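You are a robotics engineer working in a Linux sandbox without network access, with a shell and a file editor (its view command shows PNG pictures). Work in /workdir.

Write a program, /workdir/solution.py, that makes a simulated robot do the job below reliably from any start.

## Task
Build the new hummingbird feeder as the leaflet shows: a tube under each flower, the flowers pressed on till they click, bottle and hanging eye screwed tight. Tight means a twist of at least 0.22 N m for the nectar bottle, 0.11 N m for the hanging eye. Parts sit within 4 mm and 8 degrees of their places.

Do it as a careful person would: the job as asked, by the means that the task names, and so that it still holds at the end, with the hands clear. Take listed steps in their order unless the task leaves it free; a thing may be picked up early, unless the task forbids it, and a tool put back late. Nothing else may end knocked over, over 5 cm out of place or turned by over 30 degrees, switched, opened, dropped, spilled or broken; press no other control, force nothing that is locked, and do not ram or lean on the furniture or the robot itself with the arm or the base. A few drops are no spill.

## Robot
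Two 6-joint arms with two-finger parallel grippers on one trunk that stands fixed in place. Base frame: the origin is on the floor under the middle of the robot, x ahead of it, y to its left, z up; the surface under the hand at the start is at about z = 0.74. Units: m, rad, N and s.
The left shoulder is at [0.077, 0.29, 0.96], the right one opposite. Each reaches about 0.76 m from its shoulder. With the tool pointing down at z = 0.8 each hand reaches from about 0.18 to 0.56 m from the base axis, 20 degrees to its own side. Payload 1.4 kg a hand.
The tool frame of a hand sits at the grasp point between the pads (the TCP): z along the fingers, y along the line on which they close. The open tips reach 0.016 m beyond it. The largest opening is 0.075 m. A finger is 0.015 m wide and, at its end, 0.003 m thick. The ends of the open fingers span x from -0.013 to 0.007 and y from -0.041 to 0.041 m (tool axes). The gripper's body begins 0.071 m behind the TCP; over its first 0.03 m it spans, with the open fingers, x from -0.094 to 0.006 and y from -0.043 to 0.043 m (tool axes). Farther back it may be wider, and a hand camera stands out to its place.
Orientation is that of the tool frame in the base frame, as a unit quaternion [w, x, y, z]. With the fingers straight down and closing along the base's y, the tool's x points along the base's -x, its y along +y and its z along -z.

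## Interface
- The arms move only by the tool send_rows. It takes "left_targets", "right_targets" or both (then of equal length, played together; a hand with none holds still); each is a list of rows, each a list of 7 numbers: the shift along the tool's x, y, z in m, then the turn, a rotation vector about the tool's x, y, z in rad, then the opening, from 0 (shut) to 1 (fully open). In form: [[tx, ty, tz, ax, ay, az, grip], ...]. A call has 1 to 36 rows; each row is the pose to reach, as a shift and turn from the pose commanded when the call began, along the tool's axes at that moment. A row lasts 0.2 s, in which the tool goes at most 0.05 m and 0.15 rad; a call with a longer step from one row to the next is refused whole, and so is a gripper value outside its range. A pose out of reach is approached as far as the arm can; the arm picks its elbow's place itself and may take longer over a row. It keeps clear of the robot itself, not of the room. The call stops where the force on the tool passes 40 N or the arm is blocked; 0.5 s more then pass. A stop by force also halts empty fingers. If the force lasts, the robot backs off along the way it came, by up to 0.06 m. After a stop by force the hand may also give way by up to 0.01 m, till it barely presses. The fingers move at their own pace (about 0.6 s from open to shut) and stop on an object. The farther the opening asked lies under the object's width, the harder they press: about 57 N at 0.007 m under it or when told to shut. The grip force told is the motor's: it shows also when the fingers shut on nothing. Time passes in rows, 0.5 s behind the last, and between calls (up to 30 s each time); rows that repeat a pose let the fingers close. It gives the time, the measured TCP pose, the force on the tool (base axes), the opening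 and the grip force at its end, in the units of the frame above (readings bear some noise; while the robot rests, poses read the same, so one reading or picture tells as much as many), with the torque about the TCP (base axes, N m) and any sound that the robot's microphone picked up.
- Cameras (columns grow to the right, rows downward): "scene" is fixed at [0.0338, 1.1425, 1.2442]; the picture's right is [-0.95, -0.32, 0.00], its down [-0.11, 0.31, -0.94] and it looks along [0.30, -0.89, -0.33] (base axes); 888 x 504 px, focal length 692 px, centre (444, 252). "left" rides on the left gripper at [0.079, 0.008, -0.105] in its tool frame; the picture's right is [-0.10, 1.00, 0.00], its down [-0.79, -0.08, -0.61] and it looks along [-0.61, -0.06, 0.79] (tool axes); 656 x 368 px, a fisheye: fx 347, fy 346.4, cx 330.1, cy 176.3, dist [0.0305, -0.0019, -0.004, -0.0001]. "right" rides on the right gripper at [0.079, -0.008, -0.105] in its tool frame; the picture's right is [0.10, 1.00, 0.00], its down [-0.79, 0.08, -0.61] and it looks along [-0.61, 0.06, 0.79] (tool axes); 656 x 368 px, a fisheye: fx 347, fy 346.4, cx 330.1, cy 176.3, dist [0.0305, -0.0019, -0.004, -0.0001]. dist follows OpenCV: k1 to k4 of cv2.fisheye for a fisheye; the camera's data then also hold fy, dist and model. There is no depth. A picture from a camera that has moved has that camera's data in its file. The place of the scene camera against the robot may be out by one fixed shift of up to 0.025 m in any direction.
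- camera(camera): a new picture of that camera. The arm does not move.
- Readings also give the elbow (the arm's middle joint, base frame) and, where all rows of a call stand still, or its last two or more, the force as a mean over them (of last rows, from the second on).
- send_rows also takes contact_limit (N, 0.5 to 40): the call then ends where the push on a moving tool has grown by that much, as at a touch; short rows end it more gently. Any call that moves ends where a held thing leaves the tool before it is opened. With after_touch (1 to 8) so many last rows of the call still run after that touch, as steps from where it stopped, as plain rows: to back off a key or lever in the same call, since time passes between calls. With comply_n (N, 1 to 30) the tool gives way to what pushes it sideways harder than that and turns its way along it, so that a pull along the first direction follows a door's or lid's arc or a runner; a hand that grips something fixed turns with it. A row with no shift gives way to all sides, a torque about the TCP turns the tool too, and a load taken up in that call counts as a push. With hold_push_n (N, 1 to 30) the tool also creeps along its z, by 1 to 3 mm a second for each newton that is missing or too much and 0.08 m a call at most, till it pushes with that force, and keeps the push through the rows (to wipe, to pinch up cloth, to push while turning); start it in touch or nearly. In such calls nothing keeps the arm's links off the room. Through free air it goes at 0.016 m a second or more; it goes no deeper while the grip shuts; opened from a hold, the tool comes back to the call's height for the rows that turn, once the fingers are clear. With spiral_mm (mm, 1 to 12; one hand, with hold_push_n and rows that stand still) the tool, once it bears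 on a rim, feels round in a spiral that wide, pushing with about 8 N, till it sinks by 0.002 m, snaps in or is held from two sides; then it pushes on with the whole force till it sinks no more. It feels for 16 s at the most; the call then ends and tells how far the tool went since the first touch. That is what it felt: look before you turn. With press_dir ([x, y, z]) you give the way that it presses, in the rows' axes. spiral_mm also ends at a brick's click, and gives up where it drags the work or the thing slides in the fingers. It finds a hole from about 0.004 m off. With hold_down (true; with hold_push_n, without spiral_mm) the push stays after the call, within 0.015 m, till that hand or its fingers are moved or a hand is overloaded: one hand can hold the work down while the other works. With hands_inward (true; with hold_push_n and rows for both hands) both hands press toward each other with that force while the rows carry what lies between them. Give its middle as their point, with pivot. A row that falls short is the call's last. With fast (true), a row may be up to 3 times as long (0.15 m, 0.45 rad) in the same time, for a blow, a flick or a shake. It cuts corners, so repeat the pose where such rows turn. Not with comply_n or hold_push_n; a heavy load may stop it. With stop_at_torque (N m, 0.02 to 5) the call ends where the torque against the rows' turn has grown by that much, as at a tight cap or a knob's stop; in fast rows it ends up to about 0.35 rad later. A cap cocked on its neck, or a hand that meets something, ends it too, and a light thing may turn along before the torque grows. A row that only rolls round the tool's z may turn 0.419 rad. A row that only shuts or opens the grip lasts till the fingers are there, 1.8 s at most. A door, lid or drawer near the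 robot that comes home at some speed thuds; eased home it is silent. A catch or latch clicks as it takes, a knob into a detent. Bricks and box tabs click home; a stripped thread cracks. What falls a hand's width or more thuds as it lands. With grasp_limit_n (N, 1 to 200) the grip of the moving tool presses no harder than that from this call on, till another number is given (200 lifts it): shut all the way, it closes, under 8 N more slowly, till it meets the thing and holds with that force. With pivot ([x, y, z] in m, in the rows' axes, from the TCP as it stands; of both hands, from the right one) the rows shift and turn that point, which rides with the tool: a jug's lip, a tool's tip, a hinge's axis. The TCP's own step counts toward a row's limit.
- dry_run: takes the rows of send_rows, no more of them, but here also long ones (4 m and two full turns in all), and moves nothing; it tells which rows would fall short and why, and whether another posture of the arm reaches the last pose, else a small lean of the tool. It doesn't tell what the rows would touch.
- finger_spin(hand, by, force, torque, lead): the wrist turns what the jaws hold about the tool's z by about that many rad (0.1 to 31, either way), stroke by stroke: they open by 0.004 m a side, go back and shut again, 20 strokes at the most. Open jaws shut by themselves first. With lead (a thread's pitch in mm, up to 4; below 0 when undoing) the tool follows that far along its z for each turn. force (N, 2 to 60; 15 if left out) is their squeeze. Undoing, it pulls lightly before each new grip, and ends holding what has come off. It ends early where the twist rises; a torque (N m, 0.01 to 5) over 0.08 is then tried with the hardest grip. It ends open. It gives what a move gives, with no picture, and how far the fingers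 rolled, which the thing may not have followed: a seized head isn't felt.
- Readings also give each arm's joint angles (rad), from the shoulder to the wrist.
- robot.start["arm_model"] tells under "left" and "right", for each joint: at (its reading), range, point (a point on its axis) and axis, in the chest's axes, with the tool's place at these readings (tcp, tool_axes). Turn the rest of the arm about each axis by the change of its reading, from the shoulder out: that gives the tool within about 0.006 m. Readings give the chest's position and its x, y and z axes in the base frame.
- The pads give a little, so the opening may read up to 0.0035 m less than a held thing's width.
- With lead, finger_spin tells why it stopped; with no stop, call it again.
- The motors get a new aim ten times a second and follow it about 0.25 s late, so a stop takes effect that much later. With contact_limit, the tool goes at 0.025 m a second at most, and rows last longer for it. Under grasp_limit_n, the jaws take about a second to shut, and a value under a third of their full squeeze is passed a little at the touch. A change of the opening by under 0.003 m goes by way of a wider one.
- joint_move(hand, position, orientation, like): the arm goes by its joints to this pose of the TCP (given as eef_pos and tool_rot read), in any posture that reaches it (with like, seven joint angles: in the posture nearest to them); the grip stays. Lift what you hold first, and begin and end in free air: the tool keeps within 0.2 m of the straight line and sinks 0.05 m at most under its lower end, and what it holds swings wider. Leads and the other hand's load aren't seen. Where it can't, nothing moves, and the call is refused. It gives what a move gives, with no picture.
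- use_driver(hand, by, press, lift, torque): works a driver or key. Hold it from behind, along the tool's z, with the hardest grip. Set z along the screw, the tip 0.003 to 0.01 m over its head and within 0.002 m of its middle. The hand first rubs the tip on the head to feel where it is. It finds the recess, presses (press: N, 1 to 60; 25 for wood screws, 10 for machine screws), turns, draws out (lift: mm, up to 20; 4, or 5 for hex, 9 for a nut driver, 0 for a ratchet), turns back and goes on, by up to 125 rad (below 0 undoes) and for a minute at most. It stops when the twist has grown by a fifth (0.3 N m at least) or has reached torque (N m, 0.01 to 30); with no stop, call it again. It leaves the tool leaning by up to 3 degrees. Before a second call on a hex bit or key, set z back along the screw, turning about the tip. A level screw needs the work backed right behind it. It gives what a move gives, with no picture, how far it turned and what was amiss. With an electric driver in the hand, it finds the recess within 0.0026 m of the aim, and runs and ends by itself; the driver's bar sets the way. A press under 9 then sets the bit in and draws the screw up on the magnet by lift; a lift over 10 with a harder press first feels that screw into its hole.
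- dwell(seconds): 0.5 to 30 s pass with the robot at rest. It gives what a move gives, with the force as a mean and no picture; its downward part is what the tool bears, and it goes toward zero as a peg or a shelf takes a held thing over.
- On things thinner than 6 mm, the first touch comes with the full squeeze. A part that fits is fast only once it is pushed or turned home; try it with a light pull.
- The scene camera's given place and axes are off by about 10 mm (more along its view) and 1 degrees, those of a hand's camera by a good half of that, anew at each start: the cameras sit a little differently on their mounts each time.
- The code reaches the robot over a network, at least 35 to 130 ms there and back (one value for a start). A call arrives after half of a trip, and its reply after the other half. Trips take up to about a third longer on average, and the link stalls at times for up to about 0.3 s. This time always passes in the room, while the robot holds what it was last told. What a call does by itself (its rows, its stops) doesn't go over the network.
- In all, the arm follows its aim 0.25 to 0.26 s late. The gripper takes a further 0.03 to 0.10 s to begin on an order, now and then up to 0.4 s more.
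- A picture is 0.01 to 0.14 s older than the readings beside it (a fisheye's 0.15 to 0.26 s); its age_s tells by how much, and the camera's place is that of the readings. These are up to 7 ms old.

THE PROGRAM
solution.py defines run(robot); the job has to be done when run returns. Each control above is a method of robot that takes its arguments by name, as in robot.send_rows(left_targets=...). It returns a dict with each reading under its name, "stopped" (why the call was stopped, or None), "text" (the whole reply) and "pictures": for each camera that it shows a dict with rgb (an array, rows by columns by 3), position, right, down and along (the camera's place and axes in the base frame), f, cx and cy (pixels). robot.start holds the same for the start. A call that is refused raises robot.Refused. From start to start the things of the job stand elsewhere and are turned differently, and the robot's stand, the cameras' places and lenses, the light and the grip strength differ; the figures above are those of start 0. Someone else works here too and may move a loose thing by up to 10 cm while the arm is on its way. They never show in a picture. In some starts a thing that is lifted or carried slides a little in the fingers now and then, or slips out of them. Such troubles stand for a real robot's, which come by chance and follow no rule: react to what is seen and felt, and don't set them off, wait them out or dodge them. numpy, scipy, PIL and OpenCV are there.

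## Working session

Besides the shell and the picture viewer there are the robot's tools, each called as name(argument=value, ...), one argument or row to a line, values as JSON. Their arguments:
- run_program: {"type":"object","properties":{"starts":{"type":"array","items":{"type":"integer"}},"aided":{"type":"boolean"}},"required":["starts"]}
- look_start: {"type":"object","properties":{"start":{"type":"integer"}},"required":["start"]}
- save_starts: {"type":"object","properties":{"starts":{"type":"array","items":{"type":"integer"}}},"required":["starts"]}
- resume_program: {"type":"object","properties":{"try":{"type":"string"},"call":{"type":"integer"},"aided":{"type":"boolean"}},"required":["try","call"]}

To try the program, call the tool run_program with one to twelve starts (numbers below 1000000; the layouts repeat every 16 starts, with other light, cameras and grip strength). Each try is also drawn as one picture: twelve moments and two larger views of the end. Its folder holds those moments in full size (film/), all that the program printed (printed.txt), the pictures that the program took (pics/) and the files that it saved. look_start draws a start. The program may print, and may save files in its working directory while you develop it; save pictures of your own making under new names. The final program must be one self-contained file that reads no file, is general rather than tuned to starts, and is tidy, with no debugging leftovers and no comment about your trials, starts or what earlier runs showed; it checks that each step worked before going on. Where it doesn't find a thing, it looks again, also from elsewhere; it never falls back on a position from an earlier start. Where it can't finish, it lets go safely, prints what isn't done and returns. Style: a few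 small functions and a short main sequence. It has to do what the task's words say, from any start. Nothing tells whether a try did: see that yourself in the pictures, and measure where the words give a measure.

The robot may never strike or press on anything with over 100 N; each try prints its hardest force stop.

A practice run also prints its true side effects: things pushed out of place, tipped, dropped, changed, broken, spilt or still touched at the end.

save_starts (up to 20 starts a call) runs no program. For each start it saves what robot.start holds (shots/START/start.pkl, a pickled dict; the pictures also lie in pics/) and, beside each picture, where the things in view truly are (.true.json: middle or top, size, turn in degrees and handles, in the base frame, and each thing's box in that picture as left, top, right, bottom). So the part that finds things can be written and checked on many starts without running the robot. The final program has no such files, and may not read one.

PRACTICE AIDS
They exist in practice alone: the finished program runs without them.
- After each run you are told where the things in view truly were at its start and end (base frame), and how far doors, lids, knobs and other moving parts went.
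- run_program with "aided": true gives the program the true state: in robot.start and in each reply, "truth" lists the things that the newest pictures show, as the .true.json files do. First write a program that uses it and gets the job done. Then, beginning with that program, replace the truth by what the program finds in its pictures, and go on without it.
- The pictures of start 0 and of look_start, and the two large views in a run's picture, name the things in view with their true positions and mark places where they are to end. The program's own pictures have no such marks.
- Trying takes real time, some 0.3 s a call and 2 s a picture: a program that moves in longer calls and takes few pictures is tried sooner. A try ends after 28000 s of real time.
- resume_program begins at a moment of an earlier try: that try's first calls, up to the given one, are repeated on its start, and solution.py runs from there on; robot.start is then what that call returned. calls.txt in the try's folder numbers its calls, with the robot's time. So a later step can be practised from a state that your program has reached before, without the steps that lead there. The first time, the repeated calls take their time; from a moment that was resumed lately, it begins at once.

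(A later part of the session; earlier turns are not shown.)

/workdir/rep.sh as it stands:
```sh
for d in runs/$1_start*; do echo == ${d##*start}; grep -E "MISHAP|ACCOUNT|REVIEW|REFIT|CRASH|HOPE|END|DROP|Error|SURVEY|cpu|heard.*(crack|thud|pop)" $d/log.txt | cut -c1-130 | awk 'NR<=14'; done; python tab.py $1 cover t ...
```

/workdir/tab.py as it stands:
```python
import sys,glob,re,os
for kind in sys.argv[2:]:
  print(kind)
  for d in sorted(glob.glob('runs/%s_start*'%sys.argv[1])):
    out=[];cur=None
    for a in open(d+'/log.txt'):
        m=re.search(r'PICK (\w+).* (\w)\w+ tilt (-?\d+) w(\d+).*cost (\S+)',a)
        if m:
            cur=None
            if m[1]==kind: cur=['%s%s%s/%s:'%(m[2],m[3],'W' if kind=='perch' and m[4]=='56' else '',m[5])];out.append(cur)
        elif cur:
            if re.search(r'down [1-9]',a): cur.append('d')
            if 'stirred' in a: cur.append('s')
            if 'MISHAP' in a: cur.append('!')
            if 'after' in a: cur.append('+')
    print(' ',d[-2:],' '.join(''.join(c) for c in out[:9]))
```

run_program(
  starts=[132,109,131,104,105,106,108,96,123,102,103,111],
)

```text
start 132: the program ran to its end; ended at 703 s after 434 calls; force stops 0; side effects: none; picture: runs/038_start132/film.png
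truly, at the start (base frame, m): feeder basin middle [0.493, -0.132, 0.773], turned -82.0 degrees; feeder cover middle [0.573, 0.111, 0.751], turned 106.0 degrees; feed tube middle [0.718, 0.262, 0.756], turned -76.0 degrees; feeder perch middle [0.426, -0.351, 0.765], turned -95.0 degrees; feed tube middle [0.714, 0.122, 0.756], turned 144.0 degrees; feeder perch middle [0.422, -0.396, 0.765], turned -95.0 degrees; feed tube middle [0.351, 0.166, 0.756], turned 141.0 degrees; feeder perch middle [0.418, -0.442, 0.765], turned -95.0 degrees; feed tube middle [0.653, -0.045, 0.756], turned -177.0 degrees; feeder perch middle [0.414, -0.488, 0.765], turned -95.0 degrees; feed tube middle [0.339, -0.134, 0.756], turned 2.0 degrees; feeder perch middle [0.409, -0.534, 0.765], turned -95.0 degrees; seal ring middle [0.702, 0.351, 0.743], turned -156.0 degrees; ant moat middle [0.768, 0.203, 0.753], turned -172.0 degrees; feeder flower middle [0.701, -0.281, 0.75], turned 141.0 degrees; feeder flower middle [0.755, -0.449, 0.75], turned 103.0 degrees
truly, at the end (base frame, m): feeder basin middle [0.393, -0.122, 0.773], turned -173.0 degrees; feeder cover middle [0.394, -0.111, 0.779], turned -29.0 degrees; feed tube middle [0.441, -0.124, 0.767], turned 149.0 degrees; feeder perch middle [0.426, -0.351, 0.765], turned -95.0 degrees; feed tube middle [0.358, -0.077, 0.767], turned 94.0 degrees; feeder perch middle [0.422, -0.396, 0.765], turned -95.0 degrees; feed tube middle [0.347, -0.134, 0.767], turned -21.0 degrees; feeder perch middle [0.418, -0.442, 0.765], turned -95.0 degrees; feed tube middle [0.397, -0.163, 0.767], turned -171.0 degrees; feeder perch middle [0.414, -0.488, 0.765], turned -95.0 degrees; feed tube middle [0.416, -0.07, 0.767], turned 73.0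 degrees; feeder perch middle [0.409, -0.534, 0.765], turned -95.0 degrees; seal ring middle [0.702, 0.351, 0.743], turned -156.0 degrees; ant moat middle [0.768, 0.203, 0.753], turned -172.0 degrees; feeder flower middle [0.441, -0.124, 0.783], turned 158.0 degrees; feeder flower middle [0.762, -0.529, 0.75], turned 100.0 degrees
Cannot go on: no hand can get at the flower.
Not done: 1 x flower, 5 x perch, 1 x ring, 1 x bottle, 1 x moat, 1 x eye.

start 109: the program ran to its end; ended at 1483 s after 969 calls; force stops 0; side effects: none; picture: runs/038_start109/film.png
truly, at the start (base frame, m): feeder basin middle [0.405, -0.075, 0.773], turned -89.0 degrees; feeder cover middle [0.535, 0.175, 0.751], turned -89.0 degrees; feed tube middle [0.456, 0.297, 0.756], turned -166.0 degrees; feeder perch middle [0.308, -0.278, 0.765], turned -89.0 degrees; feed tube middle [0.331, 0.339, 0.756], turned 46.0 degrees; feeder perch middle [0.309, -0.324, 0.765], turned -89.0 degrees; feed tube middle [0.563, 0.325, 0.756], turned 87.0 degrees; feeder perch middle [0.309, -0.371, 0.765], turned -90.0 degrees; feed tube middle [0.422, 0.23, 0.756], turned 54.0 degrees; feeder perch middle [0.311, -0.416, 0.765], turned -89.0 degrees; feed tube middle [0.249, 0.107, 0.756], turned -28.0 degrees; feeder perch middle [0.312, -0.462, 0.765], turned -89.0 degrees; seal ring middle [0.261, 0.375, 0.743], turned -33.0 degrees; ant moat middle [0.372, 0.399, 0.753], turned 111.0 degrees; feeder flower middle [0.246, -0.02, 0.75], turned 115.0 degrees; feeder flower middle [0.567, -0.239, 0.75], turned 96.0 degrees
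truly, at the end (base frame, m): feeder basin middle [0.406, -0.077, 0.773], turned -90.0 degrees; feeder cover middle [0.401, -0.076, 0.779], turned -90.0 degrees; feeder perch middle [0.43, -0.176, 0.767], turned -72.0 degrees; feeder perch middle [0.314, -0.016, 0.767], turned -36.0 degrees; feeder perch middle [0.502, -0.077, 0.767], turned 0.0 degrees; feeder perch middle [0.43, 0.022, 0.767], turned 72.0 degrees; feeder perch middle [0.314, -0.138, 0.767], turned 36.0 degrees; seal ring middle [0.399, -0.076, 0.793], turned -166.0 degrees; ant moat middle [0.398, -0.076, 0.909], turned 49.0 degrees; feeder flower middle [0.447, -0.076, 0.783], turned 63.0 degrees; feeder flower middle [0.413, -0.124, 0.783], turned 137.0 degrees; feeder flower middle [0.413, -0.029, 0.783], turned 2.0 degrees; feeder flower middle [0.357, -0.047, 0.783], turned -146.0 degrees; feeder flower middle [0.357, -0.105, 0.783], turned 65.0 degrees; nectar bottle middle [0.398, -0.077, 0.864], turned 159.0 degrees; hanging eye middle [0.398, -0.077, 0.944], turned -1.0 degrees
The feeder is built.

start 131: the program ran to its end; ended at 1554 s after 1001 calls; force stops 0; side effects: none; picture: runs/038_start131/film.png
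truly, at the start (base frame, m): feeder basin middle [0.54, 0.075, 0.773], turned -85.0 degrees; feeder cover middle [0.629, 0.302, 0.751], turned -87.0 degrees; feed tube middle [0.357, 0.236, 0.756], turned 154.0 degrees; feeder perch middle [0.424, -0.116, 0.765], turned -91.0 degrees; feed tube middle [0.386, 0.106, 0.756], turned 18.0 degrees; feeder perch middle [0.424, -0.162, 0.765], turned -91.0 degrees; feed tube middle [0.489, 0.455, 0.756], turned -90.0 degrees; feeder perch middle [0.423, -0.208, 0.765], turned -91.0 degrees; feed tube middle [0.575, 0.477, 0.756], turned -113.0 degrees; feeder perch middle [0.423, -0.254, 0.765], turned -91.0 degrees; feed tube middle [0.502, 0.255, 0.756], turned 64.0 degrees; feeder perch middle [0.422, -0.3, 0.765], turned -91.0 degrees; seal ring middle [0.351, 0.366, 0.743], turned 115.0 degrees; ant moat middle [0.525, 0.541, 0.753], turned 36.0 degrees; feeder flower middle [0.539, -0.293, 0.75], turned 62.0 degrees; feeder flower middle [0.693, 0.088, 0.75], turned 0.0 degrees
truly, at the end (base frame, m): feeder basin middle [0.352, 0.042, 0.773], turned 66.0 degrees; feeder cover middle [0.356, 0.041, 0.779], turned 65.0 degrees; feeder perch middle [0.461, 0.061, 0.767], turned 12.0 degrees; feeder perch middle [0.37, 0.143, 0.767], turned 84.0 degrees; feeder perch middle [0.411, -0.05, 0.767], turned -60.0 degrees; feeder perch middle [0.264, 0.081, 0.767], turned 155.0 degrees; feeder perch middle [0.289, -0.039, 0.767], turned -132.0 degrees; seal ring middle [0.36, 0.039, 0.793], turned 51.0 degrees; ant moat middle [0.359, 0.04, 0.909], turned -38.0 degrees; feeder flower middle [0.365, 0.089, 0.783], turned -50.0 degrees; feeder flower middle [0.325, 0.003, 0.783], turned -139.0 degrees; feeder flower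 middle [0.408, 0.049, 0.783], turned -37.0 degrees; feeder flower middle [0.383, -0.004, 0.783], turned 79.0 degrees; feeder flower middle [0.314, 0.06, 0.783], turned 50.0 degrees; nectar bottle middle [0.359, 0.039, 0.864], turned -151.0 degrees; hanging eye middle [0.359, 0.039, 0.944], turned 17.0 degrees
The feeder is built.

start 104: the program ran to its end; ended at 3071 s after 2001 calls; force stops 0; side effects: hf flower1 is still touched; picture: runs/038_start104/film.png
truly, at the start (base frame, m): feeder basin middle [0.355, 0.036, 0.773], turned -81.0 degrees; feeder cover middle [0.421, 0.268, 0.751], turned 2.0 degrees; feed tube middle [0.198, 0.375, 0.756], turned 166.0 degrees; feeder perch middle [0.27, -0.136, 0.765], turned -81.0 degrees; feed tube middle [0.217, 0.248, 0.756], turned -156.0 degrees; feeder perch middle [0.276, -0.181, 0.765], turned -81.0 degrees; feed tube middle [0.489, 0.468, 0.756], turned 94.0 degrees; feeder perch middle [0.283, -0.227, 0.765], turned -81.0 degrees; feed tube middle [0.556, 0.353, 0.756], turned 153.0 degrees; feeder perch middle [0.29, -0.272, 0.765], turned -81.0 degrees; feed tube middle [0.367, 0.399, 0.756], turned 171.0 degrees; feeder perch middle [0.297, -0.318, 0.765], turned -81.0 degrees; seal ring middle [0.34, 0.448, 0.743], turned 84.0 degrees; ant moat middle [0.418, 0.484, 0.753], turned 98.0 degrees; feeder flower middle [0.206, -0.184, 0.75], turned 132.0 degrees; feeder flower middle [0.192, -0.024, 0.75], turned 32.0 degrees
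truly, at the end (base frame, m): feeder basin middle [0.355, 0.036, 0.773], turned -81.0 degrees; feeder cover middle [0.347, 0.038, 0.779], turned -10.0 degrees; feeder perch middle [0.269, -0.135, 0.765], turned -81.0 degrees; feed tube middle [0.359, -0.015, 0.778], turned 116.0 degrees; feeder perch middle [0.276, -0.181, 0.765], turned -81.0 degrees; feeder perch middle [0.283, -0.227, 0.765], turned -81.0 degrees; feeder perch middle [0.29, -0.272, 0.765], turned -81.0 degrees; feeder perch middle [0.297, -0.318, 0.765], turned -81.0 degrees; seal ring middle [0.34, 0.448, 0.743], turned 84.0 degrees; ant moat middle [0.418, 0.484, 0.753], turned 98.0 degrees; feeder flower middle [0.377, -0.013, 0.795], turned 112.0 degrees; feeder flower middle [0.396, 0.042, 0.783], turned 56.0 degrees; feeder flower middle [0.311, -0.001, 0.783], turned -130.0 degrees; feeder flower middle [0.355, 0.084, 0.783], turned 104.0 degrees; feeder flower middle [0.303, 0.058, 0.783], turned -43.0 degrees; nectar bottle middle [0.461, -0.356, 0.807], turned 96.0 degrees

start 105: the program ran to its end; ended at 1928 s after 1240 calls; force stops 0; side effects: none; picture: runs/038_start105/film.png
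truly, at the start (base frame, m): feeder basin middle [0.438, 0.027, 0.773], turned -15.0 degrees; feeder cover middle [0.597, 0.404, 0.751], turned 164.0 degrees; feed tube middle [0.469, 0.332, 0.756], turned 75.0 degrees; feeder perch middle [0.308, -0.159, 0.765], turned -103.0 degrees; feed tube middle [0.433, 0.191, 0.756], turned -54.0 degrees; feeder perch middle [0.298, -0.203, 0.765], turned -103.0 degrees; feed tube middle [0.256, 0.461, 0.756], turned -27.0 degrees; feeder perch middle [0.287, -0.248, 0.765], turned -103.0 degrees; feed tube middle [0.279, -0.019, 0.756], turned -74.0 degrees; feeder perch middle [0.276, -0.293, 0.765], turned -103.0 degrees; feed tube middle [0.256, 0.254, 0.756], turned -131.0 degrees; feeder perch middle [0.266, -0.338, 0.765], turned -103.0 degrees; seal ring middle [0.581, 0.201, 0.743], turned -173.0 degrees; ant moat middle [0.409, 0.446, 0.753], turned 100.0 degrees; feeder flower middle [0.262, -0.098, 0.75], turned 168.0 degrees; feeder flower middle [0.262, 0.026, 0.75], turned 125.0 degrees
truly, at the end (base frame, m): feeder basin middle [0.438, 0.028, 0.773], turned -18.0 degrees; feeder cover middle [0.432, 0.018, 0.779], turned 126.0 degrees; feeder perch middle [0.352, -0.041, 0.767], turned -144.0 degrees; feeder perch middle [0.468, -0.078, 0.767], turned -72.0 degrees; feeder perch middle [0.351, 0.081, 0.767], turned 144.0 degrees; feeder perch middle [0.467, 0.12, 0.767], turned -108.0 degrees; feeder perch middle [0.539, 0.021, 0.767], turned -180.0 degrees; seal ring middle [0.435, 0.022, 0.793], turned -145.0 degrees; ant moat middle [0.436, 0.021, 0.909], turned 47.0 degrees; feeder flower middle [0.394, -0.01, 0.783], turned 165.0 degrees; feeder flower middle [0.45, -0.027, 0.783], turned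 61.0 degrees; feeder flower middle [0.394, 0.049, 0.783], turned -51.0 degrees; feeder flower middle [0.485, 0.02, 0.783], turned -178.0 degrees; feeder flower middle [0.45, 0.068, 0.783], turned -35.0 degrees; nectar bottle middle [0.435, 0.021, 0.864], turned -14.0 degrees; hanging eye middle [0.435, 0.021, 0.944], turned -166.0 degrees
The feeder is built.

start 106: the program ran to its end; ended at 2040 s after 1286 calls; force stops 0; side effects: none; picture: runs/038_start106/film.png
truly, at the start (base frame, m): feeder basin middle [0.483, -0.15, 0.773], turned -91.0 degrees; feeder cover middle [0.595, 0.084, 0.751], turned -84.0 degrees; feed tube middle [0.435, 0.0, 0.756], turned 150.0 degrees; feeder perch middle [0.36, -0.313, 0.765], turned -87.0 degrees; feed tube middle [0.45, 0.146, 0.756], turned 67.0 degrees; feeder perch middle [0.363, -0.359, 0.765], turned -87.0 degrees; feed tube middle [0.325, -0.088, 0.756], turned 60.0 degrees; feeder perch middle [0.365, -0.405, 0.765], turned -87.0 degrees; feed tube middle [0.655, -0.123, 0.756], turned 14.0 degrees; feeder perch middle [0.367, -0.451, 0.765], turned -87.0 degrees; feed tube middle [0.638, 0.28, 0.756], turned 87.0 degrees; feeder perch middle [0.369, -0.497, 0.765], turned -87.0 degrees; seal ring middle [0.693, 0.355, 0.743], turned 40.0 degrees; ant moat middle [0.766, 0.159, 0.753], turned -43.0 degrees; feeder flower middle [0.297, -0.322, 0.75], turned -16.0 degrees; feeder flower middle [0.627, -0.209, 0.75], turned 167.0 degrees
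truly, at the end (base frame, m): feeder basin middle [0.483, -0.15, 0.773], turned -92.0 degrees; feeder cover middle [0.478, -0.15, 0.779], turned -92.0 degrees; feeder perch middle [0.579, -0.152, 0.767], turned -1.0 degrees; feeder perch middle [0.504, -0.249, 0.767], turned -74.0 degrees; feeder perch middle [0.392, -0.086, 0.767], turned -38.0 degrees; feeder perch middle [0.39, -0.209, 0.767], turned 34.0 degrees; feeder perch middle [0.51, -0.052, 0.767], turned 70.0 degrees; seal ring middle [0.475, -0.15, 0.793], turned 9.0 degrees; ant moat middle [0.475, -0.15, 0.909], turned -142.0 degrees; feeder flower middle [0.435, -0.119, 0.783], turned 4.0 degrees; feeder flower middle [0.491, -0.103, 0.783], turned -170.0 degrees; feeder flower middle [0.488, -0.198, 0.783], turned -178.0 degrees; feeder flower middle [0.433, -0.178, 0.783], turned -167.0 degrees; feeder flower middle [0.524, -0.152, 0.783], turned 166.0 degrees; nectar bottle middle [0.475, -0.15, 0.864], turned 39.0 degrees; hanging eye middle [0.475, -0.15, 0.944], turned -25.0 degrees
The feeder is built.

start 108: the program ran to its end; ended at 1449 s after 934 calls; force stops 0; side effects: none; picture: runs/038_start108/film.png
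truly, at the start (base frame, m): feeder basin middle [0.438, -0.08, 0.773], turned -90.0 degrees; feeder cover middle [0.511, 0.145, 0.751], turned -86.0 degrees; feed tube middle [0.251, 0.041, 0.756], turned 149.0 degrees; feeder perch middle [0.31, -0.263, 0.765], turned -90.0 degrees; feed tube middle [0.395, 0.206, 0.756], turned -84.0 degrees; feeder perch middle [0.31, -0.309, 0.765], turned -90.0 degrees; feed tube middle [0.394, 0.25, 0.756], turned -26.0 degrees; feeder perch middle [0.31, -0.355, 0.765], turned -90.0 degrees; feed tube middle [0.3, -0.08, 0.756], turned -151.0 degrees; feeder perch middle [0.31, -0.401, 0.765], turned -90.0 degrees; feed tube middle [0.435, 0.263, 0.756], turned -66.0 degrees; feeder perch middle [0.31, -0.447, 0.765], turned -90.0 degrees; seal ring middle [0.58, 0.272, 0.743], turned -93.0 degrees; ant moat middle [0.372, 0.354, 0.753], turned -7.0 degrees; feeder flower middle [0.233, -0.424, 0.75], turned 144.0 degrees; feeder flower middle [0.243, -0.128, 0.75], turned -107.0 degrees
truly, at the end (base frame, m): feeder basin middle [0.438, -0.08, 0.773], turned -90.0 degrees; feeder cover middle [0.433, -0.08, 0.779], turned -90.0 degrees; feeder perch middle [0.346, -0.019, 0.767], turned 143.0 degrees; feeder perch middle [0.461, -0.179, 0.767], turned -72.0 degrees; feeder perch middle [0.534, -0.081, 0.767], turned -1.0 degrees; feeder perch middle [0.462, 0.018, 0.767], turned 71.0 degrees; feeder perch middle [0.346, -0.141, 0.767], turned 35.0 degrees; seal ring middle [0.43, -0.079, 0.793], turned -103.0 degrees; ant moat middle [0.431, -0.08, 0.909], turned -57.0 degrees; feeder flower middle [0.479, -0.08, 0.783], turned -105.0 degrees; feeder flower middle [0.445, -0.032, 0.783], turned -78.0 degrees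; feeder flower middle [0.389, -0.05, 0.783], turned 148.0 degrees; feeder flower middle [0.445, -0.127, 0.783], turned -151.0 degrees; feeder flower middle [0.389, -0.109, 0.783], turned -151.0 degrees; nectar bottle middle [0.43, -0.08, 0.864], turned 54.0 degrees; hanging eye middle [0.43, -0.08, 0.944], turned -93.0 degrees
The feeder is built.

start 96: the program ran to its end; ended at 1760 s after 1103 calls; force stops 0; side effects: none; picture: runs/038_start96/film.png
truly, at the start (base frame, m): feeder basin middle [0.439, -0.072, 0.773], turned 168.0 degrees; feeder cover middle [0.691, 0.164, 0.751], turned 6.0 degrees; feed tube middle [0.37, 0.402, 0.756], turned 128.0 degrees; feeder perch middle [0.36, -0.263, 0.765], turned -90.0 degrees; feed tube middle [0.281, 0.132, 0.756], turned 107.0 degrees; feeder perch middle [0.36, -0.309, 0.765], turned -90.0 degrees; feed tube middle [0.269, 0.03, 0.756], turned 160.0 degrees; feeder perch middle [0.36, -0.355, 0.765], turned -90.0 degrees; feed tube middle [0.335, 0.379, 0.756], turned -86.0 degrees; feeder perch middle [0.36, -0.401, 0.765], turned -90.0 degrees; feed tube middle [0.314, 0.22, 0.756], turned 134.0 degrees; feeder perch middle [0.36, -0.447, 0.765], turned -90.0 degrees; seal ring middle [0.461, 0.369, 0.743], turned 110.0 degrees; ant moat middle [0.664, 0.349, 0.753], turned -36.0 degrees; feeder flower middle [0.423, -0.361, 0.75], turned -154.0 degrees; feeder flower middle [0.425, -0.425, 0.75], turned -89.0 degrees
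truly, at the end (base frame, m): feeder basin middle [0.431, -0.062, 0.773], turned 158.0 degrees; feeder cover middle [0.436, -0.052, 0.779], turned -58.0 degrees; feeder perch middle [0.513, -0.121, 0.767], turned 140.0 degrees; feeder perch middle [0.522, 0.001, 0.767], turned -149.0 degrees; feeder perch middle [0.408, 0.046, 0.767], turned 104.0 degrees; feeder perch middle [0.395, -0.152, 0.767], turned 68.0 degrees; feeder perch middle [0.33, -0.048, 0.767], turned -4.0 degrees; seal ring middle [0.434, -0.054, 0.793], turned 38.0 degrees; ant moat middle [0.434, -0.054, 0.909], turned -93.0 degrees; feeder flower middle [0.383, -0.051, 0.783], turned -91.0 degrees; feeder flower middle [0.414, -0.101, 0.783], turned -106.0 degrees; feeder flower middle [0.471, -0.086, 0.783], turned -91.0 degrees; feeder flower middle [0.421, -0.006, 0.783], turned -16.0 degrees; feeder flower middle [0.475, -0.028, 0.783], turned 126.0 degrees; nectar bottle middle [0.434, -0.055, 0.864], turned 69.0 degrees; hanging eye middle [0.434, -0.055, 0.944], turned 1.0 degrees
The feeder is built.

start 123: the program ran to its end; ended at 1506 s after 941 calls; force stops 0; side effects: none; picture: runs/038_start123/film.png
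truly, at the start (base frame, m): feeder basin middle [0.429, -0.116, 0.773], turned -101.0 degrees; feeder cover middle [0.413, 0.125, 0.751], turned -7.0 degrees; feed tube middle [0.19, -0.079, 0.756], turned -163.0 degrees; feeder perch middle [0.297, -0.345, 0.765], turned -88.0 degrees; feed tube middle [0.224, 0.131, 0.756], turned 93.0 degrees; feeder perch middle [0.299, -0.391, 0.765], turned -88.0 degrees; feed tube middle [0.229, -0.121, 0.756], turned -174.0 degrees; feeder perch middle [0.301, -0.437, 0.765], turned -88.0 degrees; feed tube middle [0.28, -0.058, 0.746], turned -137.0 degrees; feeder perch middle [0.302, -0.483, 0.765], turned -88.0 degrees; feed tube middle [0.224, -0.293, 0.756], turned 155.0 degrees; feeder perch middle [0.304, -0.529, 0.765], turned -87.0 degrees; seal ring middle [0.37, 0.327, 0.743], turned -159.0 degrees; ant moat middle [0.566, 0.344, 0.753], turned -132.0 degrees; feeder flower middle [0.253, -0.062, 0.75], turned 164.0 degrees; feeder flower middle [0.292, -0.275, 0.75], turned 150.0 degrees
truly, at the end (base frame, m): feeder basin middle [0.429, -0.116, 0.773], turned -102.0 degrees; feeder cover middle [0.423, -0.112, 0.779], turned -30.0 degrees; feeder perch middle [0.433, -0.218, 0.767], turned 96.0 degrees; feeder perch middle [0.327, -0.157, 0.767], turned 24.0 degrees; feeder perch middle [0.352, -0.038, 0.767], turned -48.0 degrees; feeder perch middle [0.474, -0.025, 0.767], turned 60.0 degrees; feeder perch middle [0.523, -0.136, 0.767], turned -12.0 degrees; seal ring middle [0.422, -0.115, 0.793], turned 140.0 degrees; ant moat middle [0.422, -0.114, 0.909], turned 166.0 degrees; feeder flower middle [0.388, -0.078, 0.783], turned -135.0 degrees; feeder flower middle [0.446, -0.072, 0.783], turned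 135.0 degrees; feeder flower middle [0.426, -0.165, 0.783], turned -50.0 degrees; feeder flower middle [0.47, -0.126, 0.783], turned 135.0 degrees; feeder flower middle [0.375, -0.135, 0.783], turned 168.0 degrees; nectar bottle middle [0.422, -0.115, 0.864], turned -45.0 degrees; hanging eye middle [0.422, -0.115, 0.944], turned -4.0 degrees
The feeder is built.

start 102: the program ran to its end; ended at 1627 s after 1030 calls; force stops 0; side effects: none; picture: runs/038_start102/film.png
truly, at the start (base frame, m): feeder basin middle [0.461, 0.042, 0.773], turned -171.0 degrees; feeder cover middle [0.71, 0.386, 0.751], turned -172.0 degrees; feed tube middle [0.413, 0.38, 0.756], turned 32.0 degrees; feeder perch middle [0.314, -0.169, 0.765], turned -93.0 degrees; feed tube middle [0.251, 0.229, 0.756], turned 74.0 degrees; feeder perch middle [0.312, -0.215, 0.765], turned -93.0 degrees; feed tube middle [0.25, 0.167, 0.756], turned -151.0 degrees; feeder perch middle [0.309, -0.261, 0.765], turned -93.0 degrees; feed tube middle [0.239, 0.291, 0.756], turned -58.0 degrees; feeder perch middle [0.306, -0.307, 0.765], turned -93.0 degrees; feed tube middle [0.492, 0.19, 0.756], turned 46.0 degrees; feeder perch middle [0.304, -0.352, 0.765], turned -93.0 degrees; seal ring middle [0.235, 0.387, 0.743], turned -110.0 degrees; ant moat middle [0.419, 0.454, 0.753], turned -88.0 degrees; feeder flower middle [0.442, -0.168, 0.75], turned -180.0 degrees; feeder flower middle [0.257, 0.093, 0.75], turned -131.0 degrees
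truly, at the end (base frame, m): feeder basin middle [0.411, 0.026, 0.773], turned 69.0 degrees; feeder cover middle [0.418, 0.028, 0.779], turned -3.0 degrees; feeder perch middle [0.518, 0.05, 0.767], turned -165.0 degrees; feeder perch middle [0.423, 0.127, 0.767], turned 86.0 degrees; feeder perch middle [0.321, 0.061, 0.767], turned 159.0 degrees; feeder perch middle [0.474, -0.064, 0.767], turned 123.0 degrees; feeder perch middle [0.353, -0.058, 0.767], turned 51.0 degrees; seal ring middle [0.418, 0.023, 0.793], turned 131.0 degrees; ant moat middle [0.417, 0.023, 0.909], turned -158.0 degrees; feeder flower middle [0.386, -0.015, 0.783], turned 74.0 degrees; feeder flower middle [0.466, 0.037, 0.783], turned 134.0 degrees; feeder flower middle [0.421, 0.074, 0.783], turned 48.0 degrees; feeder flower middle [0.445, -0.018, 0.783], turned 77.0 degrees; feeder flower middle [0.371, 0.042, 0.783], turned 108.0 degrees; nectar bottle middle [0.418, 0.023, 0.864], turned -123.0 degrees; hanging eye middle [0.418, 0.023, 0.944], turned 100.0 degrees
The feeder is built.

start 103: the program ran to its end; ended at 1555 s after 956 calls; force stops 0; side effects: none; picture: runs/038_start103/film.png
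truly, at the start (base frame, m): feeder basin middle [0.484, -0.063, 0.773], turned -90.0 degrees; feeder cover middle [0.505, 0.173, 0.751], turned -87.0 degrees; feed tube middle [0.291, 0.312, 0.756], turned -133.0 degrees; feeder perch middle [0.366, -0.237, 0.765], turned -93.0 degrees; feed tube middle [0.34, -0.007, 0.756], turned -127.0 degrees; feeder perch middle [0.364, -0.283, 0.765], turned -93.0 degrees; feed tube middle [0.651, -0.04, 0.756], turned 104.0 degrees; feeder perch middle [0.361, -0.329, 0.765], turned -93.0 degrees; feed tube middle [0.361, 0.413, 0.756], turned 163.0 degrees; feeder perch middle [0.359, -0.375, 0.765], turned -93.0 degrees; feed tube middle [0.341, -0.044, 0.756], turned -111.0 degrees; feeder perch middle [0.357, -0.421, 0.765], turned -93.0 degrees; seal ring middle [0.442, 0.301, 0.743], turned 85.0 degrees; ant moat middle [0.668, 0.262, 0.753], turned -58.0 degrees; feeder flower middle [0.31, -0.176, 0.75], turned -138.0 degrees; feeder flower middle [0.316, -0.103, 0.75], turned -157.0 degrees
truly, at the end (base frame, m): feeder basin middle [0.482, -0.063, 0.773], turned -90.0 degrees; feeder cover middle [0.478, -0.063, 0.779], turned -89.0 degrees; feeder perch middle [0.391, -0.125, 0.767], turned -143.0 degrees; feeder perch middle [0.508, -0.162, 0.767], turned -72.0 degrees; feeder perch middle [0.506, 0.036, 0.767], turned 73.0 degrees; feeder perch middle [0.578, -0.063, 0.767], turned -1.0 degrees; feeder perch middle [0.39, -0.003, 0.767], turned -36.0 degrees; seal ring middle [0.474, -0.062, 0.793], turned 41.0 degrees; ant moat middle [0.476, -0.064, 0.909], turned -93.0 degrees; feeder flower middle [0.434, -0.093, 0.783], turned -153.0 degrees; feeder flower middle [0.433, -0.034, 0.783], turned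 -108.0 degrees; feeder flower middle [0.524, -0.063, 0.783], turned 109.0 degrees; feeder flower middle [0.49, -0.111, 0.783], turned -50.0 degrees; feeder flower middle [0.489, -0.016, 0.783], turned 169.0 degrees; nectar bottle middle [0.475, -0.063, 0.864], turned -133.0 degrees; hanging eye middle [0.475, -0.063, 0.944], turned -11.0 degrees
The feeder is built.

start 111: the program ran to its end; ended at 1574 s after 1005 calls; force stops 0; side effects: none; picture: runs/038_start111/film.png
truly, at the start (base frame, m): feeder basin middle [0.541, -0.016, 0.773], turned -86.0 degrees; feeder cover middle [0.53, 0.259, 0.751], turned 149.0 degrees; feed tube middle [0.478, 0.419, 0.756], turned 8.0 degrees; feeder perch middle [0.354, -0.149, 0.765], turned -105.0 degrees; feed tube middle [0.303, 0.431, 0.756], turned -117.0 degrees; feeder perch middle [0.342, -0.193, 0.765], turned -105.0 degrees; feed tube middle [0.602, 0.406, 0.756], turned 133.0 degrees; feeder perch middle [0.331, -0.238, 0.765], turned -105.0 degrees; feed tube middle [0.29, -0.02, 0.756], turned 126.0 degrees; feeder perch middle [0.319, -0.282, 0.765], turned -105.0 degrees; feed tube middle [0.338, 0.105, 0.756], turned -154.0 degrees; feeder perch middle [0.307, -0.327, 0.765], turned -105.0 degrees; seal ring middle [0.585, 0.424, 0.743], turned 27.0 degrees; ant moat middle [0.669, 0.466, 0.753], turned -105.0 degrees; feeder flower middle [0.343, 0.041, 0.75], turned -32.0 degrees; feeder flower middle [0.352, -0.043, 0.75], turned 47.0 degrees
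truly, at the end (base frame, m): feeder basin middle [0.347, 0.007, 0.773], turned 154.0 degrees; feeder cover middle [0.35, 0.018, 0.779], turned 10.0 degrees; feeder perch middle [0.331, 0.117, 0.767], turned 100.0 degrees; feeder perch middle [0.442, 0.063, 0.767], turned -152.0 degrees; feeder perch middle [0.305, -0.08, 0.767], turned -116.0 degrees; feeder perch middle [0.425, -0.058, 0.767], turned 136.0 degrees; feeder perch middle [0.247, 0.028, 0.767], turned 172.0 degrees; seal ring middle [0.351, 0.014, 0.793], turned -39.0 degrees; ant moat middle [0.351, 0.014, 0.909], turned -163.0 degrees; feeder flower middle [0.395, 0.037, 0.783], turned -140.0 degrees; feeder flower middle [0.343, 0.063, 0.783], turned -64.0 degrees; feeder flower middle [0.301, 0.021, 0.783], turned 137.0 degrees; feeder flower middle [0.329, -0.031, 0.783], turned -79.0 degrees; feeder flower middle [0.387, -0.021, 0.783], turned 133.0 degrees; nectar bottle middle [0.35, 0.014, 0.864], turned 19.0 degrees; hanging eye middle [0.35, 0.014, 0.944], turned 14.0 degrees
The feeder is built.
```

```bash
cd /workdir; sh rep.sh 038 | awk '/^cover/{exit} {print}'
```

```text
== 102
30 t51 SURVEY {} basin(460 49 773 l0 h63 c2 m86) bottle(604 -188 797 l45 h-0 c2 m64)
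36 t80 MISHAP the cover does not show where it was
506 t744 MISHAP the fingers did not get round the basin
1030 t1627 cpu 80
== 103
30 t53 SURVEY {'tube': 4} basin(477 -63 773 l0 h-0 c2 m81)
956 t1554 cpu 63
== 104
31 t56 SURVEY {} basin(348 36 773 l0 h81 c2 m86)
194 t301   REFIT tube 748.3 300.4
194 t301 MISHAP the tube has swung in the fingers
199 t312   REFIT tube 701.1 946.1
199 t312 MISHAP the tube has swung in the fingers
217 t342 MISHAP the tube does not show where it was
406 t634 MISHAP the flower did not go in
515 t799 MISHAP the flower did not go in
605 t927 MISHAP the flower did not go in
686 t1063 REVIEW flower
697 t1089 REVIEW flower
795 t1232 MISHAP the flower did not go in
890 t1372 MISHAP the flower did not go in
987 t1514 MISHAP the flower did not go in
== 105
31 t53 SURVEY {} basin(436 20 773 l0 h3 c2 m82)
31 t53 ACCOUNT tube [467.2 333.7] False
134 t197   REFIT tube 776.7 185.4
255 t385 MISHAP the tube did not go in
271 t419   REFIT tube 796.5 256.2
271 t419 MISHAP the tube has swung in the fingers
366 t552 MISHAP the tube did not go in
490 t745 MISHAP the flower does not show where it was
1240 t1928 cpu 76
== 106
30 t54 SURVEY {} basin(476 -150 773 l0 h-1 c2 m83)
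351 t569 MISHAP the tube did not go in
457 t730 MISHAP the tube did not go in
1286 t2040 cpu 93
== 108
31 t54 SURVEY {} basin(430 -80 773 l0 h-0 c2 m84)
934 t1449 cpu 53
== 109
30 t51 SURVEY {} basin(399 -76 773 l0 h1 c2 m78) bottle(351 -360 807 l38 h-147 c2 m98)
969 t1483 cpu 58
== 111
31 t56 SURVEY {} basin(534 -17 773 l0 h4 c2 m85)
1005 t1574 cpu 64
== 123
30 t52 SURVEY {} basin(422 -115 773 l0 h60 c2 m81) bottle(346 -217 766 l89 h-177 c2 m94) tube(280 -58 746 l84 h-98 c2 m96)
95 t160   REFIT tube 922.8 83.4
941 t1506 cpu 74
== 131
30 t51 SURVEY {} basin(534 75 773 l0 h5 c2 m84)
190 t287 MISHAP the tube does not show where it was
1001 t1554 cpu 74
== 132
30 t54 SURVEY {} basin(487 -133 773 l0 h7 c2 m75)
30 t54 ACCOUNT perch [430.3 -360.1] False
250 t411 MISHAP the tube does not show where it was
420 t670 MISHAP the flower does not show where it was
421 t674 REVIEW flower
431 t694 REVIEW flower
431 t694 REVIEW flower
431 t694 REVIEW flower
434 t702 cpu 57
== 96
31 t53 SURVEY {} basin(440 -64 773 l0 h42 c2 m80)
31 t53 ACCOUNT tube [258.3 132.6] False
300 t442 MISHAP the flower does not show where it was
602 t908 MISHAP the perch did not get over its seat
613 t926 MISHAP the perch does not show where it was
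639 t988 MISHAP the perch does not show where it was
1103 t1760 cpu 92
```

```bash
cd /workdir && wc -l lib/*.py && ls runs | tail -15 && grep -c nudged runs/038*/log.txt
```

```text
   105 lib/dbg.py
   150 lib/p1_base.py
   151 lib/p2_shapes.py
   185 lib/p3_camera.py
   436 lib/p4_world.py
   345 lib/p5_plan.py
   161 lib/p6_arm.py
   571 lib/p7_job.py
  2104 total
037_start95
037_start98
037_start99
038_start102
038_start103
038_start104
038_start105
038_start106
038_start108
038_start109
038_start111
038_start123
038_start131
038_start132
038_start96
runs/038_start102/log.txt:1
runs/038_start103/log.txt:0
runs/038_start104/log.txt:1
runs/038_start105/log.txt:2
runs/038_start106/log.txt:1
runs/038_start108/log.txt:3
runs/038_start109/log.txt:0
runs/038_start111/log.txt:3
runs/038_start123/log.txt:3
runs/038_start131/log.txt:1
runs/038_start132/log.txt:1
runs/038_start96/log.txt:0
```

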